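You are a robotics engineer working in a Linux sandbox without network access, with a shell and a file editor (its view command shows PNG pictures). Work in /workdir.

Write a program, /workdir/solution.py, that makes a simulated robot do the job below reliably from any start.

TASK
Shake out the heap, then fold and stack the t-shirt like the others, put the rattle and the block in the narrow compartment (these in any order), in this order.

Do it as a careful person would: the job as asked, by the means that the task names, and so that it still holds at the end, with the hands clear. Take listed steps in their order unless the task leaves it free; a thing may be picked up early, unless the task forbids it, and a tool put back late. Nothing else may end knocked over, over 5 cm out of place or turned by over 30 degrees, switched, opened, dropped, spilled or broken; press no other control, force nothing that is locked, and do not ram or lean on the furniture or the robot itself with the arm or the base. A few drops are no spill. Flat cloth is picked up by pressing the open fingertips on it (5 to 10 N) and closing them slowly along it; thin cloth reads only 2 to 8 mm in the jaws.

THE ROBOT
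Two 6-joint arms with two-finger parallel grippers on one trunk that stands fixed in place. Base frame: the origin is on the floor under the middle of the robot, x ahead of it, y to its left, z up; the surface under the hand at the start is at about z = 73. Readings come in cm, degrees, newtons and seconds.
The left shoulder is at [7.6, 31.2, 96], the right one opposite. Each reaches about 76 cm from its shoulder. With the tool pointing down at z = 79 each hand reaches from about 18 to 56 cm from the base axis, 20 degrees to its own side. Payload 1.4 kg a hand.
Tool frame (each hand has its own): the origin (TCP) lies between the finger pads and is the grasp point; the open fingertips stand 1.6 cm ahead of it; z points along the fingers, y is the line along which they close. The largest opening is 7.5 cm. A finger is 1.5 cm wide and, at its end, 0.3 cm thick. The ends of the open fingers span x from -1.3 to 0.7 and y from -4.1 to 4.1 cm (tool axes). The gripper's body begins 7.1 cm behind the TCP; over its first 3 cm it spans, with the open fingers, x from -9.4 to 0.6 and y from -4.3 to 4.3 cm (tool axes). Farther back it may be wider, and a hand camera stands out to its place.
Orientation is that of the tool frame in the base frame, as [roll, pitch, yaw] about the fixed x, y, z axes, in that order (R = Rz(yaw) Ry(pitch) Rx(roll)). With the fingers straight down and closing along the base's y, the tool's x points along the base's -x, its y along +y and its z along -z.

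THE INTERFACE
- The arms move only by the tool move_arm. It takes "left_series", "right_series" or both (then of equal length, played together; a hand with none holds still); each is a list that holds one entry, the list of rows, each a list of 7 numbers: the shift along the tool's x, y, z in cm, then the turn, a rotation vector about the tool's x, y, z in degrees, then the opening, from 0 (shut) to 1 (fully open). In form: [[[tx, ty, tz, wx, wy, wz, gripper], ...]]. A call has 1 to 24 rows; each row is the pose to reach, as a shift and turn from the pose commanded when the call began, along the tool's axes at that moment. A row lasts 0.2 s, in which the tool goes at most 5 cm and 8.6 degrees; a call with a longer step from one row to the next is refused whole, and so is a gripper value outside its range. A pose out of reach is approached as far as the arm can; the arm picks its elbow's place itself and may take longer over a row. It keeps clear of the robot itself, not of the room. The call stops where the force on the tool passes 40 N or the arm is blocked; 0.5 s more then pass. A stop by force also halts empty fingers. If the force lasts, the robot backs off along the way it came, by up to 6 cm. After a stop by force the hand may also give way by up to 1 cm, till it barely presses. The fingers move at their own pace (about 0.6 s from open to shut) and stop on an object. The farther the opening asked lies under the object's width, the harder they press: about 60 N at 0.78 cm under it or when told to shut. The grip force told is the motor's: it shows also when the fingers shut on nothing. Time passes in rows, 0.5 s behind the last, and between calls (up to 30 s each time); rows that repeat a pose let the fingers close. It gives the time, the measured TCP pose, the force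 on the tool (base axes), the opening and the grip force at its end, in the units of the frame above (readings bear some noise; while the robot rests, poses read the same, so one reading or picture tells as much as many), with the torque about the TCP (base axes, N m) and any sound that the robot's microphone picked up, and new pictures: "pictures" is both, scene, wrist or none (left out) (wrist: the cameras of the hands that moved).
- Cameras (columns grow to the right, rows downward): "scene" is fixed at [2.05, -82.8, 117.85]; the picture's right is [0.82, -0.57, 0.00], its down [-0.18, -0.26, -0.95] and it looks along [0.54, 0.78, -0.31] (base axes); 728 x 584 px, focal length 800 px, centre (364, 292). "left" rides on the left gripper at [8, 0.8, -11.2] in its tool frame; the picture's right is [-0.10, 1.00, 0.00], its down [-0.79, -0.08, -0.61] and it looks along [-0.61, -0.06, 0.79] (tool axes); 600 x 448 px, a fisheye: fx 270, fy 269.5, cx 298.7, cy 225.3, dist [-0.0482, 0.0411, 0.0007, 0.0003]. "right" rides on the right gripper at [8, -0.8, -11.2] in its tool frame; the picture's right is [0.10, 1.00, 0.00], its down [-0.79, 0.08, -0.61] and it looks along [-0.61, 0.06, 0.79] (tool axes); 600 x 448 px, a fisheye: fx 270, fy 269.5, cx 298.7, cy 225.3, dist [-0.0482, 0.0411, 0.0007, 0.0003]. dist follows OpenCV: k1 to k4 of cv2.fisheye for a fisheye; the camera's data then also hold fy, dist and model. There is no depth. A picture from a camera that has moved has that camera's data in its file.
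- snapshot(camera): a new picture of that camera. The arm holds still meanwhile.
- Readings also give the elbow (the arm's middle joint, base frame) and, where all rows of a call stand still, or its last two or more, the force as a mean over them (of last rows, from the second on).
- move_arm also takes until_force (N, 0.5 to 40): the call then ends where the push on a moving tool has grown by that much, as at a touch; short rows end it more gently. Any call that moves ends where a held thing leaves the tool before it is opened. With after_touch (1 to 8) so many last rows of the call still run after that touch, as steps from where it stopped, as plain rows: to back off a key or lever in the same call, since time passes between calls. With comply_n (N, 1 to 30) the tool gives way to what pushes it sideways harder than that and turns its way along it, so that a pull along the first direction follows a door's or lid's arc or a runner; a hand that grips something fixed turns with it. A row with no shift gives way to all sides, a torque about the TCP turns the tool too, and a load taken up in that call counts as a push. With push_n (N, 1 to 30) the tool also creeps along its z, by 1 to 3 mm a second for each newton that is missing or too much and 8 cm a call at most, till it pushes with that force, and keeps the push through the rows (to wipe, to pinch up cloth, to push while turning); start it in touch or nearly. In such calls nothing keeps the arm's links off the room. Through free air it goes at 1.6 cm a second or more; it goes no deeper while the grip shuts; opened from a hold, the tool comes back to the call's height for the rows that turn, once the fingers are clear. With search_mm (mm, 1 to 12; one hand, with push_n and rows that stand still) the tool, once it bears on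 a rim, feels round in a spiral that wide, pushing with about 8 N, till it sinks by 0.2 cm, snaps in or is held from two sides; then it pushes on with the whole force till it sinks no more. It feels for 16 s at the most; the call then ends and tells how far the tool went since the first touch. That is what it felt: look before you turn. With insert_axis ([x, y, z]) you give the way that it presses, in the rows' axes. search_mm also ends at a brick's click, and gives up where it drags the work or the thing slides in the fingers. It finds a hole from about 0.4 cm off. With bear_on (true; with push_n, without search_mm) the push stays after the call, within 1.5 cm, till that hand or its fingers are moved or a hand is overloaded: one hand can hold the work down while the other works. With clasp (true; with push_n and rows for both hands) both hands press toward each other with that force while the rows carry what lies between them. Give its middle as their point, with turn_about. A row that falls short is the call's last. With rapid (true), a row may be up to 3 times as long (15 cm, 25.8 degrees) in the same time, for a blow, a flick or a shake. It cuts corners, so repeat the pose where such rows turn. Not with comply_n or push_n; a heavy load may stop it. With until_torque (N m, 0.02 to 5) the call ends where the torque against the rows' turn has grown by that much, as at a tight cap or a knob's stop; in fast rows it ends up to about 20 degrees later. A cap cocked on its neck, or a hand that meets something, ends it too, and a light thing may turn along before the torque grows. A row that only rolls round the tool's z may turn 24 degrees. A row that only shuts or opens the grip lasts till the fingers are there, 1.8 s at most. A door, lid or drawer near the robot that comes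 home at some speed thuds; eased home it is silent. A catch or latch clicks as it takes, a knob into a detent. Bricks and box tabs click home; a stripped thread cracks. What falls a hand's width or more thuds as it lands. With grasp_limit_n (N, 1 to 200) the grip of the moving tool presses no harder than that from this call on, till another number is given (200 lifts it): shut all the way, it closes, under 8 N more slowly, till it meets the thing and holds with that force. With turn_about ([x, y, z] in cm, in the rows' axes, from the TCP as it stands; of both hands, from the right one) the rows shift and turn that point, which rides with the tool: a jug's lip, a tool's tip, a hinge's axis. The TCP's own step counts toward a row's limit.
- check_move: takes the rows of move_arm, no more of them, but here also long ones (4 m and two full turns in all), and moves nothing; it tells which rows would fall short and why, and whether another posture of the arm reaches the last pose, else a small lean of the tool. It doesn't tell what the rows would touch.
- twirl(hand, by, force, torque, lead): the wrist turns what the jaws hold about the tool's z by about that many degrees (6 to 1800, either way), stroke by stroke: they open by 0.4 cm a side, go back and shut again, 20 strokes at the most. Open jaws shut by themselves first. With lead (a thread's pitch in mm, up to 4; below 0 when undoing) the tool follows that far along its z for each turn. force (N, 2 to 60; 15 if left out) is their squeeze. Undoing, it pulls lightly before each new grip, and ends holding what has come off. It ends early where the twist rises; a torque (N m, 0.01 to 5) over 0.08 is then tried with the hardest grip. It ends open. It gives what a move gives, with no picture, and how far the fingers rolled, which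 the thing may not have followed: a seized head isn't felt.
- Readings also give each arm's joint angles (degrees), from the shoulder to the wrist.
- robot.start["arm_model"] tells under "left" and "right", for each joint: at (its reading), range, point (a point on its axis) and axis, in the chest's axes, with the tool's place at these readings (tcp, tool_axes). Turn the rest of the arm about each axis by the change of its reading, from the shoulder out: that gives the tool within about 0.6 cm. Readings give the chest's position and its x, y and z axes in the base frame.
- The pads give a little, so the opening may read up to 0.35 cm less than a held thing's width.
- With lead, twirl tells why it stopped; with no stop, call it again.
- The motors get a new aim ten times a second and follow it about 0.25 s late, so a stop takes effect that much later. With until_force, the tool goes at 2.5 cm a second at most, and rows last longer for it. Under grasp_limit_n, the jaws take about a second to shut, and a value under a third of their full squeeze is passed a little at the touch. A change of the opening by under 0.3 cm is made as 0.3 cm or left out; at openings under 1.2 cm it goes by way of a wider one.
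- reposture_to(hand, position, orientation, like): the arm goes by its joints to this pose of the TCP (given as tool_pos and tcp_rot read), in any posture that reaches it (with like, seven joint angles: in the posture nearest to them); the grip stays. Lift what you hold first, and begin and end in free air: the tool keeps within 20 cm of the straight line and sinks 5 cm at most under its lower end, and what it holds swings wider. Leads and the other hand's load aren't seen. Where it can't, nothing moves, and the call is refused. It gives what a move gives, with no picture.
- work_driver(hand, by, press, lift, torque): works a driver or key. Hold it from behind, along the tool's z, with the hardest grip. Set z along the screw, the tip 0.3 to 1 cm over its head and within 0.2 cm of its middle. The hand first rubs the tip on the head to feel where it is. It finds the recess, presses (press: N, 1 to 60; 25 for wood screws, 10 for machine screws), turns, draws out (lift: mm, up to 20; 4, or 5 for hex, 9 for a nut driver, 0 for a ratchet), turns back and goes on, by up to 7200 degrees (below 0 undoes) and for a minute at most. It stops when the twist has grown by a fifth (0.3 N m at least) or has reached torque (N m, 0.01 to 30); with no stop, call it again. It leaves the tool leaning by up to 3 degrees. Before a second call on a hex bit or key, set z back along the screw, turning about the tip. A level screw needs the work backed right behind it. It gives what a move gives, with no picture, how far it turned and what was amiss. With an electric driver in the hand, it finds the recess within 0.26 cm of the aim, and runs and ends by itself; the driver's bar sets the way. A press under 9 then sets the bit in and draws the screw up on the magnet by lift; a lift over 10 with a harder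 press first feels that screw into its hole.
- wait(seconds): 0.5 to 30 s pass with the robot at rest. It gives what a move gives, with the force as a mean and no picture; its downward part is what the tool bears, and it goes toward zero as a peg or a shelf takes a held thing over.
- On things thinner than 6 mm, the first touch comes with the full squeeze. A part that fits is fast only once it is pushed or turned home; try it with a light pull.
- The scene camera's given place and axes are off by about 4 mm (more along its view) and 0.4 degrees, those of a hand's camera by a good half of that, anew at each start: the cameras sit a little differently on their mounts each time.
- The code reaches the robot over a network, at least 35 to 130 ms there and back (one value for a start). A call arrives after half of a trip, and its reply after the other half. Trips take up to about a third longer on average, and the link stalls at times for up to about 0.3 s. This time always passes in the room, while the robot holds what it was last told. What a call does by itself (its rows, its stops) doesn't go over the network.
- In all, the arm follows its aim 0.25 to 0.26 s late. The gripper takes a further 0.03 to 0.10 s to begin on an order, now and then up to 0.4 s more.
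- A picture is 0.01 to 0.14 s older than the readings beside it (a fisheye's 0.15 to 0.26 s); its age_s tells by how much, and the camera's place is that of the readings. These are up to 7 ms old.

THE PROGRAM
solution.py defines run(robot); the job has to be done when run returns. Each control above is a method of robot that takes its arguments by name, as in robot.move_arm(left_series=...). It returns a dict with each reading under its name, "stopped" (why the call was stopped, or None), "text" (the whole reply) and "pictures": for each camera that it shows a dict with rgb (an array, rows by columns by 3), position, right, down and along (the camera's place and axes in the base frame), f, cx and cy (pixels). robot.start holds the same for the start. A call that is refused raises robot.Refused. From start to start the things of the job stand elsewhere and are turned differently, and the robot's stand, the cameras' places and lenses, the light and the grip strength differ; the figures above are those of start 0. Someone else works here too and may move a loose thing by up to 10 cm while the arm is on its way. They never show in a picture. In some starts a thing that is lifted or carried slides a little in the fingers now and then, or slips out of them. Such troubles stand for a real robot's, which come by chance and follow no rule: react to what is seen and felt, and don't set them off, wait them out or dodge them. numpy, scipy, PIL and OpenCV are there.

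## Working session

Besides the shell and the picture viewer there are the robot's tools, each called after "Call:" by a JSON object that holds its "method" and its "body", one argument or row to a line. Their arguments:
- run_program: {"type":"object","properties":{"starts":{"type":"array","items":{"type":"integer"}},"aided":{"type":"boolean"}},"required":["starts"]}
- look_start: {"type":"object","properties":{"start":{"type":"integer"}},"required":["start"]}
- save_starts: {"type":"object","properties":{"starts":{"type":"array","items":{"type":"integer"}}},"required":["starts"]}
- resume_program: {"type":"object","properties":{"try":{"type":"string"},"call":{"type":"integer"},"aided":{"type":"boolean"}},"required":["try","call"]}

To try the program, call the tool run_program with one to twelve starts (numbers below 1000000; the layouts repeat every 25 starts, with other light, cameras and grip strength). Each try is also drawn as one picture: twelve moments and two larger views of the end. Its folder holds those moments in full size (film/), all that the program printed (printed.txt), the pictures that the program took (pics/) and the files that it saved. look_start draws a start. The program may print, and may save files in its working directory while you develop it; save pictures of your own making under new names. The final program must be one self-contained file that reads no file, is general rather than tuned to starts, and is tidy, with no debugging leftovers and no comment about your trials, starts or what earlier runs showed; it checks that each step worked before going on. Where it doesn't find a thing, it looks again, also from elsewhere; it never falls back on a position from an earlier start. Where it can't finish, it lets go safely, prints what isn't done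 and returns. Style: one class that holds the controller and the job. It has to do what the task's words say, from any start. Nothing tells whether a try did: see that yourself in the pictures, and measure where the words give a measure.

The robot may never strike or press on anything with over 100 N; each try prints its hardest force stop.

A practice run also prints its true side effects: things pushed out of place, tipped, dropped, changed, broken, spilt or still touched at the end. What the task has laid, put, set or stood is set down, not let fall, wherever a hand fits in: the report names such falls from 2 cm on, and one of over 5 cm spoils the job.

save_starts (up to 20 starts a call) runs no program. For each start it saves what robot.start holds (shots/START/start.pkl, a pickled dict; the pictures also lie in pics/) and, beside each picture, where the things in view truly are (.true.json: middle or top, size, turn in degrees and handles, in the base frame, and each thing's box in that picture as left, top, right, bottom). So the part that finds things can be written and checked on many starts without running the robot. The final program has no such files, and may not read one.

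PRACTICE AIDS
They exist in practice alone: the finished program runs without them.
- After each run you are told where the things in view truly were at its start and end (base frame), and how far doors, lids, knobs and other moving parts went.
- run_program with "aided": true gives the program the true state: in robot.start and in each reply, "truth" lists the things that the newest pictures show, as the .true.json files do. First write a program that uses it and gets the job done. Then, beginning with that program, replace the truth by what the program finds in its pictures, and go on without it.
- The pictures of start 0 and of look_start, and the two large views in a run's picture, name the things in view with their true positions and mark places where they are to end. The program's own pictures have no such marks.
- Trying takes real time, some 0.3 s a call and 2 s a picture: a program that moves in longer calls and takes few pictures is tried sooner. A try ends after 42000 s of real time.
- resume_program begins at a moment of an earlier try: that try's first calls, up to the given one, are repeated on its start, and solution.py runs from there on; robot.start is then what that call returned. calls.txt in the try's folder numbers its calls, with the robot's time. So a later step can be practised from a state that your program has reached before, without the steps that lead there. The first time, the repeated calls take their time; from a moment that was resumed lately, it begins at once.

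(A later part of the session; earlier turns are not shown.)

```bash
cd /workdir/dev; cat s/p1.py
```

```text
"""Shake out, fold and stack a baby t-shirt, then put a rattle and a block in the tray.

Lengths are in cm and angles in degrees, in the base frame. A hand's pose is the
point between its fingertips together with the rotation matrix of its tool frame.
"""
from contextlib import suppress
from types import SimpleNamespace

import cv2
import numpy as np
from scipy.optimize import least_squares
from scipy.spatial.transform import Rotation

HANDS = ("left", "right")
SIDE = {"left": 1, "right": -1}
OTHER = {"left": "right", "right": "left"}
UP = np.array([0, 0, 1.0])
FAR = 999 * UP
DOWN = np.diag([-1.0, 1.0, -1.0])

# The robot. Points on a hand are given in tool axes, from its fingertips.
ROOT = {hand: np.array([6.0, 30.0 * SIDE[hand], 96.0]) for hand in HANDS}
JOINT_LOW = np.array([-145.0, -85, 5, -85, -84, -115])
JOINT_HIGH = np.array([145.0, 115, 170, 85, 84, 115])
TCP = np.array([0.3, 0, -1.6])
WRIST = np.array([-4.1, 0, -18.23])
FINGER_BALLS = np.array([[-2, 2.8, -5], [-2, -2.8, -5]])
HAND_BALLS = np.array([*FINGER_BALLS, [-8.1, 2.5, -8.9], [-8.1, -2.5, -8.9], [-4.1, 3.2, -10.6], [-4.1, -3.2, -10.6],
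                       [-4.1, 0, -14.1], [-4.1, 0, -18.6], [8.8, 0, -13.4]])
BALL_RADII = np.array([1.8, 1.8, 1.3, 1.3, 2.2, 2.2, 3.2, 3.5, 1.5, 3.7, 4.5, 5, 5, 5, 5])
BEAM = (np.array([4.0, 0, 83]), np.eye(3), np.array([12.0, 44, 3]))
BEAM_OUTLINE = (BEAM[0], np.array([1.0, 0, 0]), 2 * BEAM[2])
JAWS = 7.5
NO_ROOM = 450

# The things. Flat sizes are (depth away from the robot, width).
TABLE_Z, RIM_Z, PILE_Z = 73.0, 75.6, 77.4
TABLE_SIZE = np.array([52.0, 120.0])
TRAY_SIZE = np.array([34.5, 25.0])
PILE_SIZE = np.array([19.9, 18.0])
PILE_IN_TRAY, COMPARTMENT_IN_TRAY = -4.9, 12.9
MIDDLE_Z = {"rattle": 74.6, "block": 74.9, "heap": 75.0, "pile": PILE_Z}
TOYS = ("rattle", "block")
TOY_SIZE = {"rattle": np.array([11.4, 3.8, 3.3]), "block": np.array([3.8, 3.8, 3.8])}
TOY_OPENING = {"rattle": 0.55, "block": 0.9}
TOY_IN_COMPARTMENT = {"rattle": 3.9, "block": -6.4}
HALF_SHIRT = np.array([(4.8, 0), (14.6, 0), (14.6, 8), (14.6, 16), (20, 22.8), (23, 29), (13, 35), (4.8, 38.5)])
SHIRT = np.vstack([HALF_SHIRT, HALF_SHIRT[::-1] * [-1, 1]])

# The plan view on which pictures are measured.
CELLS_PER_CM = 4
GRID = np.stack(np.meshgrid(np.arange(-40, 120, 1 / CELLS_PER_CM), np.arange(-120, 100, 1 / CELLS_PER_CM),
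                            [0], indexing="ij"), -1)[:, :, 0].astype(np.float32)


def unit(v):
    return v / (np.linalg.norm(v, axis=-1, keepdims=True) + 1e-12)


def length(v):
    """Horizontal length."""
    return np.hypot(v[..., 0], v[..., 1])


def azimuth(v):
    return np.degrees(np.arctan2(v[..., 1], v[..., 0]))


def toward(angle):
    """Horizontal unit vector with this azimuth."""
    angle = np.radians(angle)
    return np.stack([np.cos(angle), np.sin(angle), 0 * angle], -1)


def left_of(v):
    return np.cross(UP, v)


def at(point, z):
    """The same point at another height."""
    return point * np.array([1, 1, 0]) + z * UP


def wrap(angle, period=360):
    return (angle + period / 2) % period - period / 2


def turn(axes, *angles):
    """Rotation matrices for turns about fixed axes, one after the other."""
    angles = np.stack(np.broadcast_arrays(*angles), -1)
    turns = Rotation.from_euler(axes, angles.reshape(-1, len(axes)), degrees=True)
    return turns.as_matrix().reshape(*angles.shape[:-1], 3, 3)


def about(vector):
    return Rotation.from_rotvec(vector, degrees=True).as_matrix()


def rotation_vector(matrix):
    return Rotation.from_matrix(matrix).as_rotvec(degrees=True)


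def tool(yaw, lean, spin=0):
    """Fingers down, spun about themselves, then leaning toward the azimuth yaw."""
    return turn("zyz", spin, -np.asarray(lean), yaw) @ DOWN


def combinations(*choices):
    return [axis.ravel() for axis in np.meshgrid(*choices, indexing="ij")]


def spot(frame, right, ahead, z=TABLE_Z):
    """A point given in a flat frame, which is a pair of origin and direction ahead."""
    origin, along = frame
    return at(origin + np.asarray(ahead)[..., None] * along - np.asarray(right)[..., None] * left_of(along), z)


def within(frame, points):
    """How far points lie to the right and ahead in a flat frame."""
    origin, along = frame
    return (origin - points) @ left_of(along), (points - origin) @ along


def ring(middle, radius):
    return middle + radius * toward(np.arange(0, 360, 45))


def corners(middle, along, size):
    """Corners of a flat rectangle, in order round it."""
    return np.array([middle + (along * i * size[0] + left_of(along) * j * size[1]) / 2
                     for i, j in ((1, 1), (1, -1), (-1, -1), (-1, 1))])


def outside(points, middle, along, size):
    """How far points lie outside a flat rectangle; negative inside it."""
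    x = np.abs(((points - middle) * along).sum(-1)) - size[0] / 2
    y = np.abs(((points - middle) * left_of(along)).sum(-1)) - size[1] / 2
    return np.hypot(np.maximum(x, 0), np.maximum(y, 0)) + np.minimum(np.maximum(x, y), 0)


def farthest(points, direction, band=0.5):
    """The middle of a shape's outermost end in a direction."""
    direction = unit(direction)
    reach = points @ direction
    middle = points[reach > reach.max() - band].mean(0)
    return middle + direction * (reach.max() - middle @ direction)


def strain(margins):
    """A cost that grows fast as any of the margins, in cm, runs out."""
    return np.exp(-np.array(margins) / 2).sum(0)


def hover(tips, rots):
    """Where a hand waits before a grip, with the thing in its camera's view."""
    return tips - 6 * rots[..., 2] + 4 * UP


def forward(q):
    """Pose of an ideal arm's hand, from the arm's root."""
    q2, q3, q4 = np.radians(np.cumsum(q[1:4]) - [0, 90, 180])
    out = 2 + 26.4 * np.sin(q2) + 24.5 * np.cos(q3) + 6 * np.sin(q3) - 7.4 * np.sin(q4)
    up = 26.4 * np.cos(q2) - 24.5 * np.sin(q3) + 6 * np.cos(q3) - 7.4 * np.cos(q4)
    rot = turn("yz", np.degrees(q4), q[0]) @ turn("zx", q[5], q[4]) @ DOWN
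    return toward(q[0]) * out + UP * up - rot @ WRIST, rot


def inverse(tips, rots):
    """Joint angles of an ideal arm for a stack of poses, and whether the arm is long enough."""
    wrist = tips + rots @ WRIST
    yaw = np.arctan2(wrist[:, 1], wrist[:, 0])
    c, s, m = np.cos(yaw)[:, None], np.sin(yaw)[:, None], rots @ DOWN
    out, side, up = c * m[:, 0] + s * m[:, 1], c * m[:, 1] - s * m[:, 0], m[:, 2]
    pitch = np.arctan2(out[:, 2], up[:, 2])
    roll, spin = np.arcsin(np.clip(-side[:, 2], -1, 1)), np.arctan2(side[:, 0], side[:, 1])
    r, z = length(wrist) - 2 + 7.4 * np.sin(pitch), wrist[:, 2] + 7.4 * np.cos(pitch)
    upper, lower = 26.4, np.hypot(24.5, 6)
    stretch = (r * r + z * z - upper ** 2 - lower ** 2) / (2 * upper * lower)
    bend = np.arccos(np.clip(stretch, -1, 1))
    q2 = np.arctan2(r, z) - np.arctan2(lower * np.sin(bend), upper + lower * np.cos(bend))
    q3 = bend + np.arctan2(6, 24.5)
    q = np.degrees(np.stack([yaw, q2, q3, wrap(pitch - q2 - q3 + np.pi, 2 * np.pi), roll, spin], 1))
    return q, (np.abs(stretch) < 0.975) & (length(wrist) > 11)


def sag(q):
    """How far the joints give under the arm's weight, which their readings don't show."""
    q = np.radians(q.T)
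    return np.array([0 * q[0], 0.7 * np.sin(q[1]), 0 * q[2], np.sin(q[1] + q[2] + q[3]),
                     -0.6 * np.sin(q[4]), 0 * q[5]]).T


def arm_balls(tips, rots, q):
    """Middles of the balls that cover a hand and its forearm, from the arm's root."""
    out, q2 = toward(q[:, 0]), np.radians(q[:, 1:2])
    pitch = np.radians(q[:, 1:4].sum(1, keepdims=True) - 180)
    wrist = tips + rots @ WRIST
    joint = wrist + 7.4 * (np.sin(pitch) * out + np.cos(pitch) * UP)
    motor = wrist + 5.3 * (np.cos(pitch) * out - np.sin(pitch) * UP)
    elbow = (2 + 26.4 * np.sin(q2)) * out + 26.4 * np.cos(q2) * UP
    hand = np.atleast_2d(tips)[:, None] + HAND_BALLS @ rots.transpose(0, 2, 1)
    arm = np.stack([motor, joint, (2 * joint + elbow) / 3, (joint + 2 * elbow) / 3, elbow, 0.6 * elbow], 1)
    return np.concatenate([hand, arm], 1)


def arms_gap(balls, others):
    """The least gap between two arms' balls."""
    squares = ((balls ** 2).sum(-1)[..., None] + (others ** 2).sum(-1)[..., None, :]
               - 2 * balls @ np.swapaxes(others, -1, -2))
    return (np.sqrt(np.abs(squares)) - BALL_RADII[:, None] - BALL_RADII).min((-2, -1))


def lens(picture, angle):
    """Distance from a picture's centre, in focal lengths, at which a ray at this angle (rad) lands."""
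    if "dist" not in picture:
        return np.tan(np.minimum(angle, 1.4))
    return angle * np.polyval([*picture["dist"][::-1], 1], angle * angle)


def to_pixels(picture, rays):
    off = length(rays) + 1e-9
    scale = picture["f"] * lens(picture, np.arctan2(off, rays[..., 2])) / off
    return (rays[..., :2] * scale[..., None] + [picture["cx"], picture["cy"]]).astype(np.float32)


def to_rays(picture, pixels):
    off = (pixels - np.array([picture["cx"], picture["cy"]])) / picture["f"]
    angles = np.linspace(0, 1.4, 200)
    angle = np.interp(length(off), lens(picture, angles), angles)[..., None]
    return np.concatenate([unit(off) * np.sin(angle), np.cos(angle)], -1)


def commonest(values, low, high):
    counts, edges = np.histogram(values, 60, (low, high))
    return edges[np.convolve(counts, np.hanning(9), "same").argmax():][:2].mean()


def morph(mask, operation, radius):
    disc = cv2.getStructuringElement(cv2.MORPH_ELLIPSE, (2 * radius + 1,) * 2)
    return cv2.morphologyEx(mask.astype(np.uint8), operation, disc) > 0


def outlines(mask):
    """The outlines of a mask's patches, the largest first."""
    found = cv2.findContours(mask.astype(np.uint8), cv2.RETR_EXTERNAL, cv2.CHAIN_APPROX_NONE)[0]
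    return [outline[:, 0] for outline in sorted(found, key=cv2.contourArea, reverse=True)]


def filled(shape, patches):
    return cv2.drawContours(np.zeros(shape, np.uint8), patches, -1, 1, -1) > 0


def grown(seeds, mask):
    """The patches of a mask that hold a seed."""
    labels = cv2.connectedComponents(mask.astype(np.uint8))[1]
    return mask & np.isin(labels, labels[seeds & mask])


def centroid(outline):
    """Middle and area of a flat outline."""
    moments = cv2.moments(outline[:, :2].astype(np.float32))
    area = moments["m00"] + 1e-9
    return np.array([moments["m10"] / area, moments["m01"] / area, outline[0, 2]]), area


def fit_rectangle(evidence, size, around, angles):
    """Middle and direction of the rectangle, near a point, across whose edges evidence falls off most."""
    steps = np.arange(-0.85 * max(size), 0.85 * max(size), 1 / CELLS_PER_CM)
    near = np.hypot(steps, steps[:, None]) < 0.3 * max(size)
    fits = []
    for angle in angles:
        along, across = toward(angle), toward(angle + 90)
        first = (around + steps[0] * (along + across) - GRID[0, 0]) * CELLS_PER_CM
        turned = cv2.warpAffine(evidence.astype(np.float32), np.c_[across, along, first][1::-1],
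                                (len(steps),) * 2, flags=cv2.INTER_LINEAR | cv2.WARP_INVERSE_MAP)
        inner, exact, outer = (cv2.boxFilter(turned, -1, [int(side * CELLS_PER_CM) | 1 for side in size[::-1] + more],
                                             normalize=False, borderType=cv2.BORDER_CONSTANT) for more in (-6, 0, 6))
        score = cv2.GaussianBlur(2.05 * exact - inner - outer, (0, 0), 2) * near
        i, j = np.unravel_index(score.argmax(), score.shape)
        fits.append((score[i, j], at(around, 0) + steps[i] * along + steps[j] * across, along))
    return max(fits, key=lambda fit: fit[0])[1:]


class GiftPacker:
    """The controller and the job. A step that finds it has failed raises RuntimeError."""

    def __init__(self, robot):
        self.robot = robot
        self.troubles = RuntimeError, robot.Refused
        self.reading = robot.start
        self.aim = {hand: self.read_pose(hand) for hand in HANDS}
        self.opening = {hand: min(1.0, self.width(hand) / JAWS) for hand in HANDS}
        self.joint_error = {hand: np.zeros(6) for hand in HANDS}
        self.root = dict(ROOT)
        self.mount = {hand: self.camera_mount(hand) for hand in HANDS}
        self.table = None
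        self.tray = None
        self.home = None
        self.heap = None
        self.toys = {}
        self.stacked = False
        self.deviations = turn("zxy", *combinations(range(-90, 91, 15), range(-45, 46, 15), range(-98, 43, 7)))

    # ---- The arms ----

    def read_pose(self, hand):
        rot = turn("xyz", *self.reading[hand + "_tcp_rot"])
        return self.reading[hand + "_tool_pos"] - rot @ TCP, rot

    def width(self, hand):
        return self.reading[hand + "_grip_width"]

    def joints(self, hand, measured=False):
        tip, rot = self.read_pose(hand) if measured else self.aim[hand]
        return inverse(tip - ROOT[hand], rot[None])[0][0]

    def pose(self, hand, q=None):
        """Where a hand truly is at these joint readings (by default, the commanded ones)."""
        q = self.joints(hand) if q is None else q
        tip, rot = forward(q + self.joint_error[hand] + sag(q))
        return tip + self.root[hand], rot

    def measured(self, hand):
        return self.pose(hand, self.joints(hand, measured=True))[0]

    def room(self, hand, tips, rots):
        """For a stack of true poses: joint readings, the arm's balls, and their clearance."""
        true_q, reached = inverse(tips - self.root[hand], rots)
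        q = true_q - self.joint_error[hand] - sag(true_q)
        balls = self.root[hand] + arm_balls(tips - self.root[hand], rots, true_q)
        gap = balls[..., 2] - TABLE_Z - 0.5
        boxes = [(*BEAM, 3.8)]
        if self.table is not None:
            gap = np.minimum(gap, self.from_wall(balls) - 1.0)
        if self.tray is not None:
            axes = turn("z", azimuth(self.tray[1]))
            boxes += [(spot(self.tray, 0, 0), axes, [*TRAY_SIZE / 2, 3.5], 0.7),
                      (spot(self.tray, 0, PILE_IN_TRAY), axes, [*PILE_SIZE / 2, 4.5 + 3.5 * self.stacked], 0.7)]
        boxes += [(middle, turn("z", azimuth(along)), TOY_SIZE[name] / 2, 0.7) for name, (middle, along) in self.toys.items()]
        for middle, axes, half, margin in boxes:
            beyond = np.maximum(np.abs((balls - middle) @ axes) - half, 0)
            gap = np.minimum(gap, np.linalg.norm(beyond, axis=2) - margin)
        reached &= np.all((q >= JOINT_LOW) & (q <= JOINT_HIGH), 1)
        return q, balls, np.where(reached, (gap - BALL_RADII)[:, len(FINGER_BALLS):].min(1), -99.0)

    def from_wall(self, points):
        return (self.table[0] - points) @ self.table[1] + TABLE_SIZE[0] / 2

    def balls(self, hand):
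        tip, rot = self.pose(hand)
        return self.room(hand, tip, rot[None])[1][0]

    def postures(self, hand, poses, others):
        """Joint readings and balls along poses, whose rotations may bend to stay in reach and clear."""
        last, total, trail = self.joints(hand)[None], np.zeros(1), []
        for (tip, rot), other in zip(poses, others):
            heading = turn("z", azimuth(tip - ROOT[hand]))
            rots = heading @ self.deviations @ (heading.T @ rot)
            q, balls, gap = self.room(hand, tip, rots)
            if gap.max() < -1.5:
                raise RuntimeError(f"the {hand} arm has no room at {np.round(tip)}")
            off = 3 - np.einsum("nij,ij->n", rots, rot)
            cost = off + 100 * np.minimum(gap, 0) ** 2 + np.minimum(arms_gap(balls, other) - 4, 0) ** 2 * 5
            if len(trail) == len(poses) - 1:
                cost += 20 * off + 20 * (off > 1e-6)
            best = np.argsort(cost)[:200]
            moves = total + 4 * (np.radians(q[best, None] - last) ** 2).sum(2)
            trail.append((q[best], balls[best], moves.argmin(1)))
            last, total = q[best], moves.min(1) + cost[best]
        choice, chosen = total.argmin(), []
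        for q, balls, before in reversed(trail):
            chosen.insert(0, (q[choice], balls[choice]))
            choice = before[choice]
        return [np.array(column) for column in zip(*chosen)]

    def send(self, rows, **options):
        """Command each hand's list of poses, as they are read. Returns whether all were reached."""
        count = len(next(iter(rows.values())))
        for first in range(0, count, 24):
            series = {}
            for hand, poses in rows.items():
                tip0, rot0 = self.aim[hand]
                series[hand + "_series"] = [[
                    np.r_[rot0.T @ (tip + rot @ TCP - tip0) - TCP, rotation_vector(rot0.T @ rot),
                          self.opening[hand]].tolist() for tip, rot in poses[first:first + 24]]]
            self.reading = self.robot.move_arm(**series, **options)
            cut = self.reading["stopped"] or any("out of reach" in key for key in self.reading)
            for hand, poses in rows.items():
                self.aim[hand] = self.read_pose(hand) if cut else poses[first:first + 24][-1]
            if self.reading["stopped"]:
                raise RuntimeError(f"a move was stopped: {self.reading['stopped']}")
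            if cut:
                return False
        return True

    def drive(self, courses, step, swivel=8.0):
        """Go through joint readings, by at most step cm and swivel degrees a row."""
        courses = {hand: np.vstack([self.joints(hand), q]) for hand, q in courses.items()}
        marks = np.arange(len(next(iter(courses.values()))))

        def poses(hand, times):
            between = np.array([np.interp(times, marks, joint) for joint in courses[hand].T]).T
            return [(ROOT[hand] + tip, rot) for tip, rot in map(forward, between)]

        times, need = np.linspace(0, marks[-1], 6 * marks[-1] + 1), 1e-6
        for hand in courses:
            tips, rots = map(np.array, zip(*poses(hand, times)))
            swivels = rotation_vector(rots[1:] @ rots[:-1].transpose(0, 2, 1))
            need = np.maximum(need, np.linalg.norm([np.diff(tips, axis=0) / step, swivels / swivel], axis=2).max(0))
        rows = np.r_[0, np.cumsum(need)]
        times = np.interp(np.linspace(0, rows[-1], int(np.ceil(rows[-1])) + 1)[1:], rows, times)
        if not self.send({hand: poses(hand, times) for hand in courses}):
            if swivel < 3:
                raise RuntimeError("an arm could not follow its way")
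            nearest = sum(np.abs(q - self.joints(hand)).sum(1) for hand, q in courses.items()).argmin()
            self.drive({hand: q[min(nearest + 1, marks[-1]):] for hand, q in courses.items()}, step * 0.6, swivel * 0.6)

    def trace(self, stations, step=4.5):
        """Move in straight lines through stations, each a dict of the hands' true poses."""
        last = {hand: self.pose(hand) for hand in stations[0]}
        dense = {hand: [] for hand in last}
        for station in stations:
            changes = {hand: (tip - last[hand][0], rotation_vector(rot @ last[hand][1].T))
                       for hand, (tip, rot) in station.items()}
            count = 1 + int(max(np.linalg.norm([shift / 7, swivel / 25], axis=1).max()
                                for shift, swivel in changes.values()))
            for hand, (shift, swivel) in changes.items():
                dense[hand] += [(self.within_reach(hand, last[hand][0] + shift * t), about(swivel * t) @ last[hand][1])
                                for t in np.arange(1, count + 1) / count]
            last = station
        order = sorted(dense, key=lambda hand: -max(length(tip - ROOT[hand]) for tip, _ in dense[hand]))
        others = [self.balls(OTHER[order[0]]) + FAR * (len(order) - 1)] * len(dense[order[0]])
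        courses = {}
        for hand in order + order[:len(order) - 1]:
            courses[hand], others = self.postures(hand, dense[hand], others)
        self.drive(courses, step)

    def within_reach(self, hand, tip, margin=2):
        """The nearest point that the hand gets to, with a margin to the wall."""
        if self.table is not None:
            tip = tip - self.table[1] * max(0, margin - self.from_wall(tip))
        out = at(tip - self.root[hand], 0)
        return tip - unit(out) * max(0, length(out) - np.interp(tip[2], [74, 90, 105, 115], [72.5, 76, 76, 73.5]))

    def ground(self, point, radius=0):
        """Height of the table, or of the pile if that lies within a radius of the point."""
        if self.tray is None or outside(point, *self.pile(), PILE_SIZE) > radius:
            return TABLE_Z
        return PILE_Z + 3 * self.stacked

    def pile(self):
        return spot(self.tray, 0, PILE_IN_TRAY), self.tray[1]

    def route(self, ends, lead, height):
        """Close stations between joint readings, over what lies between. With a lead, that side's hand goes first."""
        count = 3 * (1 + int((1 + abs(lead)) * max(np.abs(b - a).max() for a, b in ends.values()) / 18))
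        stations = [{} for _ in range(count)]
        for hand, (a, b) in ends.items():
            start, end = self.pose(hand, a)[0], self.pose(hand, b)[0]
            clear = min(height, min(start[2], end[2]) + length(end - start))
            times = (1 + abs(lead)) * np.arange(1, count + 1) / count + min(0, lead * SIDE[hand])
            for station, t in zip(stations, np.clip(times, 0, 1)):
                tip, rot = self.pose(hand, a + (b - a) * t)
                if 0 < t < 1:
                    tip = self.within_reach(hand, at(tip, max(tip[2], clear, self.ground(tip, 12) + 5)), 8)
                station[hand] = tip, rot
        return stations

    def apart(self, station):
        """The gap between the arms at a station; a hand that it doesn't name stays where it is."""
        poses = {hand: station.get(hand) or self.pose(hand) for hand in HANDS}
        return arms_gap(*(self.room(hand, tip, rot[None])[1][0] for hand, (tip, rot) in poses.items()))

    def travel(self, goals, height=91):
        """Go to poses in free air, joint by joint, with the timing that keeps the arms apart."""
        ends = {hand: (self.joints(hand), self.postures(hand, [goal], [self.balls(hand) + FAR])[0][0])
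                for hand, goal in goals.items()}
        routes = []
        for lead in (0, 0.5, -0.5, 1, -1) if len(goals) == 2 else (0,):
            stations = self.route(ends, lead, height)
            routes.append((min(map(self.apart, stations)), stations[2::3]))
            if routes[-1][0] > min(8, self.apart({}), self.apart(stations[-1])) - 0.5:
                break
        self.trace(max(routes, key=lambda route: route[0])[1])

    def ease(self, hand):
        """Back an arm away from whatever it has come too close to."""
        for _ in range(4):
            q = self.joints(hand) + np.stack(combinations(*[(0, -5, 5)] * 4, [0], [0]), 1)
            tips, rots = map(np.array, zip(*(self.pose(hand, joints) for joints in q)))
            _, balls, gap = self.room(hand, tips, rots)
            score = (np.minimum(arms_gap(balls, self.balls(OTHER[hand])), 7) + np.minimum(gap, 0.5)
                     + np.minimum(tips[:, 2] - tips[0, 2], 0) - 0.05 * np.linalg.norm(tips - tips[0], axis=1))
            if score.argmax() == 0:
                break
            self.drive({hand: q[[score.argmax()]]}, 2.5)

    def reach(self, goals):
        """Travel to goals, with a hand that has none out of the way."""
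        idle = [hand for hand in HANDS
                if hand not in goals and np.linalg.norm(self.pose(hand)[0] - self.rest(hand)[0]) > 5]
        if goals or idle:
            self.travel({**goals, **{hand: self.rest(hand) for hand in idle}})

    @staticmethod
    def rest(hand):
        return ROOT[hand] + 22 * toward(25 * SIDE[hand]) + 7 * UP, tool(25 * SIDE[hand], 20)

    def shift(self, hands, *offsets, step=4.0):
        """Move hands through offsets from where they are, as far as possible without turning them."""
        poses = {hand: self.pose(hand) for hand in hands}
        self.trace([{hand: (tip + offset, rot) for hand, (tip, rot) in poses.items()} for offset in offsets], step)

    def jaws(self, hands, opening):
        self.opening.update({hand: opening for hand in hands})
        self.send({hand: [self.aim[hand]] for hand in hands})

    def settle(self, tips):
        """Make up for the soft joints, so that the fingertips rest where they should."""
        self.trace([{hand: (self.pose(hand)[0] + np.clip(tip - self.measured(hand), -1.2, 1.2), self.pose(hand)[1])
                     for hand, tip in tips.items()}])

    def crowding(self, hand, points, rots):
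        """For each rotation, a cost that rises with a twisted wrist and with lack of room at the points."""
        rooms = [self.room(hand, point, rots) for point in points]
        return 0.1 * np.abs(rooms[0][0][:, 5]) - 100 * np.minimum(np.min([gap for _, _, gap in rooms], 0), 0)

    def choose(self, options):
        """Given each hand's (points, rotations, costs), the best rotations with the arms apart, and their cost."""
        costs, rots, balls = [], [], []
        for hand, (points, candidates, cost) in options.items():
            cost = cost + self.crowding(hand, points, candidates)
            best = np.argsort(cost)[np.unique(np.geomspace(1, max(1, np.sum(cost < 400)), 200).astype(int)) - 1]
            costs.append(cost[best])
            rots.append(candidates[best])
            balls.append([self.room(hand, point[best] if point.ndim > 1 else point, candidates[best])[1] for point in points])
        total = costs[0]
        if len(options) == 2:
            gap = np.min([arms_gap(mine[:, None], other) for mine, other in zip(*balls)], 0)
            total = costs[0][:, None] + costs[1] + 20 * np.maximum(4.5 - gap, 0) ** 2
        chosen = np.unravel_index(total.argmin(), total.shape)
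        return {hand: candidates[i] for hand, candidates, i in zip(options, rots, chosen)}, total.min()

    def bent(self, hand, points, rot, hinge):
        """Options for a hand that holds cloth: near a rotation, turning about the hinge rather than twisting it."""
        heading = turn("z", azimuth(points[0] - ROOT[hand]))
        turns = heading @ self.deviations @ heading.T
        twist = np.degrees(np.arccos(np.clip(turns @ hinge @ hinge, -1, 1)))
        return points, turns @ rot, twist ** 2 / 50 + 0.3 * np.linalg.norm(rotation_vector(turns), axis=1)

    @staticmethod
    def level(point, closing, slack, lean, outward=0 * UP):
        """Options for jaws that close level, about along the azimuth closing, with their middle outward of a point."""
        side, off, leans = combinations((90, -90), range(-slack, slack + 1, 5), range(-30, 43, 4))
        rots = tool(closing + side + off, leans)
        tips = point + rots[:, :, 1] * (rots[:, :, 1] @ outward)[:, None]
        return [tips, tips + 7.3 * UP], rots, 0.5 * np.abs(leans - lean) + 60 * (off / max(slack, 1)) ** 2
```

```bash
cd /workdir/dev; cat s/p2.py
```

```text
    # ---- Seeing ----

    def camera_mount(self, hand):
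        """The place and axes of a hand's camera, in tool axes."""
        picture, (tip, rot) = self.reading["pictures"][hand], self.read_pose(hand)
        return (picture["position"] - tip) @ rot, np.array([picture[key] for key in ("right", "down", "along")]) @ rot

    def camera(self, view):
        (eye, axes), (tip, rot) = self.mount[view.hand], self.pose(view.hand, view.joints)
        return tip + rot @ eye, axes @ rot.T

    def on_plane(self, view, pixels, z):
        eye, axes = self.camera(view)
        rays = to_rays(view.picture, pixels) @ axes
        return eye + rays * (z - eye[2]) / np.minimum(rays[..., 2:], -1e-3)

    def from_above(self, view, z, *masks):
        """Masks of a picture on the plan view, for things at height z."""
        eye, axes = self.camera(view)
        pixels = to_pixels(view.picture, (GRID + np.float32(z * UP - eye)) @ np.float32(axes.T))
        return [cv2.remap(mask.astype(np.float32), pixels, None, cv2.INTER_LINEAR) > 0.5 for mask in masks]

    def unhidden(self, view, pixels):
        """The part of a picture in which neither the hand nor the robot's beam is in the way."""
        free = np.ones(pixels.shape[:2], np.uint8)
        eye, axes = self.mount[view.hand]
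        free[length(pixels - [view.picture["cx"], view.picture["cy"]]) > 290] = 0
        free[296:, 100:500] = 0
        for side in (1, -1):
            finger = np.array([[x, side * (self.width(view.hand) / 2 + y), z]
                               for xs, ys, z in (((-1.2, 1.2), (-0.3, 0.7), 0.3), ((-9.3, 1.1), (-0.3, 3), -8.7))
                               for x in xs for y in ys])
            cv2.fillConvexPoly(free, cv2.convexHull(np.int32(to_pixels(view.picture, (finger - eye) @ axes.T))), 0)
        for z in (80, 83, 86):
            if z < self.camera(view)[0][2]:
                free[outside(self.on_plane(view, pixels, z), *BEAM_OUTLINE) < 1] = 0
        return free > 0

    def interpret(self, hand, picture):
        """Sort a picture's pixels by their colour against that of the table, which is grey."""
        view = SimpleNamespace(hand=hand, picture=picture, joints=self.joints(hand, measured=True))
        pixels = np.dstack(np.indices(picture["rgb"].shape[:2])[::-1])
        ground = self.on_plane(view, pixels, TABLE_Z)
        view.seen = self.unhidden(view, pixels)
        zone = view.seen & (length(ground) < 72 if self.table is None else outside(ground, *self.table, TABLE_SIZE) < 0)
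        zone = zone if zone.sum() > 500 else view.seen
        logs = np.log(cv2.GaussianBlur(picture["rgb"].astype(np.float32), (0, 0), 1.0) + 6)
        light, red, blue = logs[..., 1], logs[..., 0] - logs[..., 1], logs[..., 2] - logs[..., 1]
        green = -0.62 * red - 0.38 * blue
        lit = zone & (light > np.percentile(light[zone], 95) - 0.9) & (logs.min(2) < np.log(250))
        grey = lit & (np.abs(green - commonest(green[lit & (red - blue < 0.3)], -0.12, 0.075)) < 0.02)
        grey = grey & (red - blue < np.percentile((red - blue)[grey], 15) + 0.06) if grey.any() else zone
        view.brightness = np.exp(np.median(light[grey]))
        light, red, blue, green = (channel - np.median(channel[grey]) for channel in (light, red, blue, green))
        bright = view.seen & (light > -1.6)
        view.table = view.seen & (np.abs(red) < 0.06) & (np.abs(blue) < 0.06) & (np.abs(light + 0.15) < 0.5)
        view.warm = red - blue > 0.035
        view.cloth = bright & (green > 0.07) & (red < -0.02) & (blue < 0.1)
        view.blue = bright & (blue - red > 0.45) & (blue > 0.1)
        view.red = bright & (red > 0.3) & (red + blue > 0.05)
        view.reddish = bright & (red > 0.11)
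        view.wood = bright & (red > 0.08) & (blue < -0.17) & ~view.red
        view.pink = bright & (red > 0.11) & (red + blue > 0.03) & (light > -0.6)
        return view

    def look(self, hands):
        """Fresh views from resting hands, taken again while one is badly exposed."""
        for _ in range(3):
            self.send({hand: [self.aim[hand]] for hand in hands}, pictures="wrist")
            views = [self.interpret(hand, self.reading["pictures"][hand]) for hand in hands]
            if all(45 < view.brightness < 215 for view in views):
                break
        return views

    def viewpoint(self, hand, points):
        """The cost and pose of a hand's steepest and closest free view of a polygon."""
        points = np.linspace(points, np.roll(points, 1, 0), 32 // len(points), endpoint=False).reshape(-1, 3)
        picture, (eye, axes) = self.robot.start["pictures"][hand], self.mount[hand]
        middle = (points.max(0) + points.min(0)) / 2
        heading = azimuth(middle - ROOT[hand])
        back, height, roll, spin = combinations(range(-16, 57, 8), range(20, 57, 4), range(-24, 25, 12), range(-120, 121, 15))
        eyes = middle - back[:, None] * toward(heading) + height[:, None] * UP
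        rots = turn("z", heading) @ turn("xzy", roll, spin, -np.degrees(np.arctan2(back, height))) @ DOWN @ turn("y", 16)
        tips = eyes - rots @ eye
        _, balls, gap = self.room(hand, tips, rots)
        blocked = (gap < 1) | (self.from_wall(tips) < 4) | (tips[:, 2] < 88)
        x, y = (to_pixels(picture, (points - eyes[:, None]) @ rots @ axes.T) - [picture["cx"], picture["cy"]]).T
        spare = np.min([y + 220, 285 - np.hypot(x, y), np.clip(1.7 * np.abs(x) - 85, -47, 70) - y], (0, 1))
        cost = (np.maximum(20 - spare, 0) + 30 * np.abs(back) / height + 0.3 * height
                + 0.1 * np.abs(roll) + 0.04 * np.abs(spin) + 1e3 * blocked)
        return cost.min(), (tips[cost.argmin()], rots[cost.argmin()])

    def view_of(self, points, hands=HANDS):
        options = {hand: self.viewpoint(hand, points) for hand in hands}
        hand = min(hands, key=lambda hand: options[hand][0])
        self.opening[hand] = 0.0
        self.reach({hand: options[hand][1]})
        return self.look([hand])[0]

    def survey(self, sweep=0):
        """Views over all that lies before the robot; another sweep looks from other places."""
        views = []
        self.opening = dict.fromkeys(HANDS, 0.0)
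        for stop in (((10, 20), (35, 25)), ((-15, 30), (-5, 25)), ((-40, 25), (-35, 5))):
            self.travel({hand: (ROOT[hand] + 23 * toward(heading - 12 * sweep) + (12 - 4 * sweep) * UP,
                                tool(heading - 12 * sweep, lean, 25 * sweep)) for hand, (heading, lean) in zip(HANDS, stop)})
            views += self.look(HANDS)
        return views

    def patches(self, view, mask, z, ground=None):
        """Outlines, at height z, of the patches that are wholly in view and lie on the given ground."""
        found = []
        for outline in outlines(mask)[:8]:
            patch = filled(mask.shape, [cv2.convexHull(outline)])
            ring = morph(patch, cv2.MORPH_DILATE, 7) & ~morph(patch, cv2.MORPH_DILATE, 3)
            inside = outline.min() > 1 and np.all(outline.max(0) < np.array(mask.shape[::-1]) - 2)
            whole = inside and len(outline) > 12 and view.seen[morph(patch, cv2.MORPH_DILATE, 2)].all()
            if whole and (ground is None or ground[ring].mean() > 0.35):
                found.append(self.on_plane(view, outline, z))
        return [outline for outline in found if self.table is None
                or outside(outline.mean(0), *self.table, TABLE_SIZE) < 2]

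    def see_rattle(self, view, ground):
        """Middle and direction of the rattle, whose ends are two blue knobs."""
        knobs = map(centroid, self.patches(view, morph(view.blue, cv2.MORPH_CLOSE, 1), MIDDLE_Z["rattle"], ground))
        knobs = [middle for middle, area in knobs if 4 < area < 60]
        pairs = [(a, b) for i, a in enumerate(knobs) for b in knobs[:i] if 5.5 < length(a - b) < 11.5]
        return next((((a + b) / 2, unit(a - b)) for a, b in pairs), None)

    def see_block(self, view, ground):
        """Middle and direction of the block: what its outline covers at both its foot and its top."""
        eye, z = self.camera(view)[0], MIDDLE_Z["block"]
        blurred = self.patches(view, morph(grown(view.red, view.reddish), cv2.MORPH_CLOSE, 3), z, view.table)
        for outline in blurred + self.patches(view, morph(view.red, cv2.MORPH_CLOSE, 3), z, ground):
            foot, top = (cv2.convexHull(np.float32(outline + (eye - outline) * rise / (eye[2] - z))[:, :2].copy())
                         for rise in (-1.8, 1.8))
            area, square = cv2.intersectConvexConvex(foot, top)
            if 7 < area < 30:
                _, sides, angle = cv2.minAreaRect(square)
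                if max(sides) < 1.7 * min(sides):
                    hull = cv2.convexHull(np.float32(outline[:, :2]), returnPoints=False)[:, 0]
                    return centroid(outline[hull])[0], toward(angle)
        return None

    def see_toys(self, view, ground):
        found = {"rattle": self.see_rattle(view, ground), "block": self.see_block(view, ground)}
        return {name: toy for name, toy in found.items() if toy is not None}

    def landmarks(self, view):
        found = {name: toy[0] for name, toy in self.see_toys(view, view.table).items()}
        for name, mask in (("heap", view.cloth), ("pile", view.pink)):
            for middle, area in map(centroid, self.patches(view, morph(mask, cv2.MORPH_OPEN, 1), MIDDLE_Z[name])[:2]):
                if 180 < area < 520:
                    found[name] = middle
        return {name: middle for name, middle in found.items() if length(middle) < 110}

    def calibrate(self, views):
        """Find the joints' offsets that make all views agree on where the things lie."""
        sights = []
        for view in views:
            eye, axes = self.camera(view)
            sights.append({name: (middle, axes @ unit(middle - eye)) for name, middle in self.landmarks(view).items()})
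        names = sorted({name for sight in sights for name in sight})
        guesses = [np.median([sight[name][0] for sight in sights if name in sight], 0) for name in names]
        usual = np.array([0.0, 45, 75, 60, 0, 0])
        spread = np.r_[[0.5, 0.7, 0.9, 2.7, 1.2, 2.0, 0.35, 0.3, 0.25] * 2, [20] * 2 * len(names)]

        def misfit(scaled):
            x = scaled * spread
            for hand, errors in zip(HANDS, (x[:9], x[9:18])):
                self.joint_error[hand] = errors[:6]
                self.root[hand] = ROOT[hand] + errors[6:] + forward(usual)[0] - forward(usual + errors[:6] + sag(usual))[0]
            places = {name: guess + np.r_[shift, 0] for name, guess, shift in zip(names, guesses, x[18:].reshape(-1, 2))}
            misses = [scaled]
            for view, sight in zip(views, sights):
                eye, axes = self.camera(view)
                for name, (_, ray) in sight.items():
                    miss = np.degrees(axes @ unit(places[name] - eye) - ray) / (0.25 if name in TOYS else 0.5)
                    misses.append(miss / (1 + miss @ miss / 9) ** 0.4)
            return np.concatenate(misses)

        misfit(least_squares(misfit, np.zeros(len(spread)), ftol=1e-4, max_nfev=40).x)
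        return dict(zip(names, guesses))

    def see_table(self, views, around):
        """Middle of the table and the direction of the wall behind it."""
        top = seen = 0
        for view in views:
            masks = self.from_above(view, TABLE_Z, view.table & ~view.warm | view.cloth | view.blue, view.seen)
            top, seen = top + masks[0], seen + masks[1]
        evidence = (2 * top - seen) / np.maximum(seen, 1.5)
        rough = azimuth(fit_rectangle(evidence, TABLE_SIZE, around, range(-84, 85, 4))[1])
        return fit_rectangle(evidence, TABLE_SIZE, around, rough + np.arange(-3, 3.1, 0.5))

    def see_tray(self, views):
        """Middle of the tray and the direction of its narrow compartment, or None."""
        evidence = wood = pile = 0
        for view in views:
            body = morph(view.wood | view.pink | view.red, cv2.MORPH_OPEN, 1)
            foot, bare_foot = self.from_above(view, TABLE_Z, body, view.table)
            top, bare_top, wooden, soft = self.from_above(view, RIM_Z, body, view.table, view.wood, view.pink | view.cloth)
            evidence = evidence + 1.0 * (foot & top) - 1.0 * (bare_foot | bare_top)
            wood, pile = wood | wooden, pile | soft
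        solid = morph((evidence > 0) & (outside(GRID, *self.table, TABLE_SIZE) < -0.5), cv2.MORPH_CLOSE, 3)
        body = filled(solid.shape, [cv2.convexHull(outline) for outline in outlines(solid)[:1]])
        wood, pile = GRID[body & (wood > 0)], GRID[body & (pile > 0)]
        if min(len(wood), len(pile)) < 40 * CELLS_PER_CM ** 2:
            return None
        evidence = np.where(body & (evidence >= 0), 1.0, -1.0 * (evidence < 0) * ~morph(body, cv2.MORPH_ERODE, 8))
        rough = azimuth(wood.mean(0) - pile.mean(0))
        rough = azimuth(fit_rectangle(evidence, TRAY_SIZE, GRID[body].mean(0), rough + np.arange(-60, 61, 5))[1])
        return fit_rectangle(evidence, TRAY_SIZE, GRID[body].mean(0), rough + np.arange(-4, 4.1, 0.5))

    def see_cloth(self, area, z):
        """The points of the plan view that the shirt covers, taking its edges to lie at height z."""
        for _ in range(3):
            view = self.view_of(area)
            mask, seen = self.from_above(view, z, view.cloth, view.seen)
            parts = outlines(morph(mask & (outside(GRID, *self.table, TABLE_SIZE) < 2), cv2.MORPH_OPEN, 1))
            mask = filled(mask.shape, [part for part in parts if cv2.contourArea(part) > 0.15 * cv2.contourArea(parts[0])])
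            found = mask.sum() > 120 * CELLS_PER_CM ** 2
            if found and seen[morph(mask, cv2.MORPH_DILATE, 1)].all():
                break
            area = 1.25 * (area - area.mean(0)) + at((GRID[mask] if found else area).mean(0), z)
        if not found:
            raise RuntimeError("the shirt is not in view")
        return GRID[mask].astype(float)

    def see_pile(self, view):
        """Middle and direction of the pile's top shirt."""
        expected = self.pile()
        pink, seen = self.from_above(view, PILE_Z, view.pink, view.seen)
        evidence = (2.0 * pink - seen) * (outside(GRID, *expected, PILE_SIZE) < 6)
        if np.count_nonzero(evidence > 0) < 150 * CELLS_PER_CM ** 2:
            return expected
        return fit_rectangle(evidence, PILE_SIZE - 1, expected[0], azimuth(expected[1]) + np.arange(-8, 9, 2))

    def note_toys(self, views):
        """Remember where the toys lie on the table, each from the steepest view of it."""
        sights = [(length(toy[0] - self.camera(view)[0]), name, toy)
                  for view in views for name, toy in self.see_toys(view, view.table).items()]
        self.toys.update({name: toy for _, name, toy in sorted(sights, key=lambda sight: -sight[0])})

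    def take_stock(self):
        """Calibrate the arms and find the table, the heap, the tray and the toys."""
        views = []
        for sweep in (0, 1, -1):
            views += self.survey(sweep)
            things = self.calibrate(views)
            if "heap" in things:
                self.table = self.see_table(views, things["heap"])
                self.tray = self.see_tray(views)
                self.note_toys(views)
            if self.tray is not None and len(self.toys) == len(TOYS):
                break
        if self.tray is None:
            raise RuntimeError("the heap or the tray was not found")
        views.append(self.view_of(corners(*self.tray, TRAY_SIZE + 6) + RIM_Z * UP, ["right"]))
        views += [self.view_of(ring(things["heap"], 16), [hand]) for hand in HANDS[::-1]]
        self.heap = self.calibrate(views).get("heap", things["heap"])
        self.table = self.see_table(views, self.heap)
        self.home = self.tray = self.see_tray(views) or self.tray
        self.note_toys(views)
```

```bash
cd /workdir/dev; sed -n 345,372p s/p3.py; cat bv.py; cat fh.py; cat lg.py
```

```text
                                                   79 + 0.93 * hang * np.sin(t))) for hand in HANDS}
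               for t in np.radians([85, 70, 50, 30, 15, 0])]
        rots, _ = self.choose({hand: self.bent(hand, [lay[-1][hand], lay[-3][hand]], turn("z", swivel) @ held[hand][1], across)
                               for hand in HANDS})
        start, end = spot(fold, 0, 1.2 + 0.5 * hang), spot(pile, 0, size / 2 + 2)
        carry = [{hand: (spot((start + (end - start) * t, toward(azimuth(fold[1]) + swivel * t)), sides[hand], 0, 83 + hang - t),
                         about(t * rotation_vector(rots[hand] @ rot.T)) @ rot) for hand, (_, rot) in held.items()}
                 for t in (0.33, 0.67, 1)]
        self.trace(lift + carry, 3)
        self.trace([{hand: (tips[hand], rots[hand]) for hand in HANDS} for tips in lay], 2.5)
        self.settle(lay[-1])
        self.release({hand: 0.6 * SIDE[hand] * across - 2.5 * pile[1] for hand in HANDS}, 0.45)
        self.stacked = True

    def check_stack(self, pile):
        edges = np.percentile(within(pile, self.see_bundle(pile, PILE_Z + 1.6)), [0.3, 99.7], axis=1)
        if np.abs(edges - np.outer([-0.5, 0.5], PILE_SIZE[::-1])).max() > 2.5:
            raise RuntimeError("the shirt's edges are off those of the pile")

    # ---- The tray ----

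    def find_tray(self):
        """Look at the tray afresh. Returns the view of it."""
        view = self.view_of(at(corners(*self.tray, TRAY_SIZE + 6), RIM_Z), ["right"])
        tray = self.see_tray([view]) or self.see_tray(self.survey())
        if tray is None:
            raise RuntimeError("the tray is not in view")
        self.tray = tray[0], tray[1] * np.sign(tray[1] @ self.tray[1])
"""bv.py RUN starts: strip, bundle, and stack views"""
from lg import *
ims=[]
for s in starts(*sys.argv[1:3]):
    L=Log(sys.argv[1],s);sh=L.rec('plan_shirt')[0]['out'];W=320;z=np.zeros((W,W,3),np.uint8);st=L.find('stack')
    a=L.find('look','see_shirt')[-1:];b=L.find('look','see_bundle')[-1:];c=[n for n in L.find('look','find_tray') if st and n>st[-1]][:1]
    for ns,kind in ((a,0),(b,1),(c,2)):
        if not ns: ims.append(z);continue
        n=ns[0];fr,zz,half=[((spot(sh,0,20),sh[1]),74,22),((spot(sh,0,11),-sh[1]),74.5,17),(None,78.3,17)][kind]
        if kind==2: t=L.M[n+1]['state']['tray'];fr=spot(t,0,PILE_IN_TRAY),t[1]
        im,px=L.top(n,fr,zz,half,W)
        for k in [k for k in L.find('lower') if k>n][:1]:
            g=L.at(k)
            for h in L.hands(k): p,R=g.pose(h,g.joints(h,True));y=R[:,1]*g.width(h)/2;cv2.line(im,px(p-y),px(p+y),(255,0,0) if h=='right' else (0,0,255),2)
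        if kind==2:
            cv2.polylines(im,[np.array([px(p) for p in corners(*fr,PILE_SIZE)])],True,(255,255,0),1)
            print(s,[(t['name'],t.get('centre'),t.get('size'),t.get('turn')) for t in L.M[n]['r'].get('truth') or [] if 'shirt' in t['name']])
        ims.append(im)
grid(ims,6)
"""fh.py RUN starts: bundle view with the strip's outline, mirrored top half, and release points"""
from lg import *
ims=[]
for a in sys.argv[1:]:
  run,ss=a.split(':')
  for s in starts(run,ss):
    L=Log(run,s);b=L.find('look','see_bundle')[:1]
    if not b: continue
    n=[k for k in L.find('look','see_shirt') if k<b[0]][-1];v=L.view(n);g=L.g
    m,=g.from_above(v,74,v.cloth);o=outlines(m)[0];P=GRID[o[:,1],o[:,0]].astype(float)
    top,size=g.axis(GRID[filled(m.shape,[o])].astype(float),-L.rec('plan_shirt')[0]['out'][1]);x,y=within(top,P)
    im,px=L.top(b[0],(spot(top,0,size-10),top[1]),74.5,16,384)
    for X,Y in zip(x,y): cv2.circle(im,px(spot(top,X,Y if Y>size/2 else size-Y)),0,(255,0,0) if Y>size/2 else (0,0,255),1)
    k=L.find('fold','turn_over')[-1];g=L.at(k);k0=L.find('fold','pinch','jaws')[-1]
    for h in HANDS: cv2.circle(im,px(g.measured(h)),4,(255,255,0),2)
    rel=[np.round(within(top,g.measured(h)),1) for h in HANDS];g=L.at(k0);pin=[np.round(within(top,g.measured(h)),1) for h in HANDS]
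    t0,t1=L.truth(n,'green'),L.truth(b[0],'green')
    f=lambda t:np.round(np.array(within(top,np.array([t['neck']]+t['own_corners'][:2]))).T,1).tolist()
    print(s,'size %.1f'%size,'pin',*pin,'rel',*rel,'\n   neck,hem',f(t0),'->',f(t1));ims.append(im)
grid(ims,5)
import sys,pickle,glob,os
exec(compile(''.join(open(f'/workdir/dev/s/p{i}.py').read() for i in (1,2,3)),'sol','exec'))
np.set_printoptions(precision=1,suppress=True,linewidth=220,legacy='1.25')
def starts(run,arg='all'): return [p.split('start')[1] for p in sorted(glob.glob(f'/workdir/runs/{run}_start*'),key=lambda p:int(p.split('start')[1].split('_')[0])%25)] if arg=='all' else arg.split(',')
class Log:
    def __init__(s,run,start):
        s.E=[];f=open(f'/workdir/runs/{run}_start{start}/log2.pkl','rb');s.name=start
        try:
            while 1: s.E.append(pickle.load(f))
        except Exception: pass
        s.M={e['n']:e for e in s.E if e['kind']=='move'};s.g=GiftPacker(SimpleNamespace(start=s.E[0]['r'],Refused=KeyError))
    def at(s,n):
        e=s.M[n];g=s.g;g.__dict__.update({k:(dict(v) if isinstance(v,dict) else v) for k,v in e['state'].items()});g.reading=e['r'];g.aim=dict(s.M.get(n+1,e)['aim']);return g
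    def pic(s,n,c): p=s.M[n]['r']['pictures'][c];return dict(p,rgb=cv2.imdecode(p['rgb'],1))
    def hands(s,n): return [h for h in HANDS if h+'_series' in s.M[n]['kw']]
    def view(s,n,h=None): h=h or s.hands(n)[0];return s.at(n).interpret(h,s.pic(n,h))
    def find(s,*words): return [n for n,e in s.M.items() if all(any(x in e['stage'] for x in w.split('|')) for w in words)]
    def truth(s,n,name):
        for k in list(range(n,0,-1))+list(range(n,len(s.M))):
            T=[t for t in s.M[k]['r'].get('truth') or [] if name in t['name']]
            if T: return max(T,key=lambda t:t.get('centre',[0,0,0])[2])
    def rec(s,kind): return [e for e in s.E if e['kind']==kind]
    def top(s,n,frame,z,half,W,h=None):
        h=h or s.hands(n)[0];g=s.at(n);p=s.pic(n,h);eye,ax=g.camera(SimpleNamespace(hand=h,joints=g.joints(h,True)));u=(np.arange(W)-W/2)*2*half/W
        im=cv2.remap(p['rgb'],to_pixels(p,(spot(frame,u[None],-u[:,None],z)-eye)@ax.T),None,cv2.INTER_CUBIC).astype(float)
        im=np.clip(im*150/max(30,np.median(im)),0,255).astype(np.uint8);cv2.putText(im,f'{s.name}:{n}{h[0]}',(2,14),0,.5,(255,0,0),1)
        return im,lambda X:tuple(int(W/2+k*v*W/2/half) for k,v in zip((1,-1),within(frame,X)))
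def sheet(rows):
    n=max(map(len,rows));z=0*next(r[0] for r in rows if r);cv2.imwrite('/tmp/v.png',np.vstack([np.hstack(r+[z]*(n-len(r))) for r in rows])[...,::-1])
def grid(ims,c): sheet([ims[i:i+c] for i in range(0,len(ims),c)])
```

```bash
cd /workdir/dev; sed -i "s/b=L.find('look','see_bundle')\[-1:\]/b=L.find('look','see_bundle')[:1]/" bv.py; python bv.py 022 33,59,44,28,29,38,56,43 2>&1 | cut -c1-200
```

```text
33 [('green baby t-shirt', [31.6, -39.2, 78.8], None, None), ('folded baby t-shirt', [31.5, -37.6, 76.6], [18.0, 19.9, 2.0], None), ('folded baby t-shirt', [31.9, -37.2, 74.6], [18.0, 19.9, 2.0], None
59 [('green baby t-shirt', [31.1, -30.9, 78.8], None, None), ('folded baby t-shirt', [31.4, -30.0, 76.6], [18.0, 19.9, 2.0], None), ('folded baby t-shirt', [31.6, -29.6, 74.6], [18.0, 19.9, 2.0], None
44 [('green baby t-shirt', [29.6, -40.3, 78.5], None, None), ('folded baby t-shirt', [31.9, -38.6, 76.6], [18.0, 19.9, 2.0], None), ('folded baby t-shirt', [32.0, -38.4, 74.6], [18.0, 19.9, 2.0], None
28 [('green baby t-shirt', [36.2, -31.4, 78.7], None, None), ('folded baby t-shirt', [37.3, -32.0, 76.6], [18.0, 19.9, 2.0], None)]
29 [('green baby t-shirt', [32.7, -39.9, 79.0], None, None), ('folded baby t-shirt', [32.6, -39.6, 76.6], [18.0, 19.9, 2.0], None), ('folded baby t-shirt', [32.7, -39.4, 74.6], [18.0, 19.9, 2.0], None
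38 [('green baby t-shirt', [32.1, -38.7, 78.9], None, None), ('folded baby t-shirt', [32.2, -37.7, 76.6], [18.0, 19.9, 2.0], None), ('folded baby t-shirt', [32.3, -37.5, 74.6], [18.0, 19.9, 2.0], None
56 [('green baby t-shirt', [32.4, -37.5, 78.9], None, None), ('folded baby t-shirt', [32.5, -37.5, 76.6], [18.0, 19.9, 2.0], None)]
43 [('green baby t-shirt', [40.7, -25.9, 79.0], None, None), ('folded baby t-shirt', [41.5, -26.4, 76.6], [18.0, 19.9, 2.0], None)]
```

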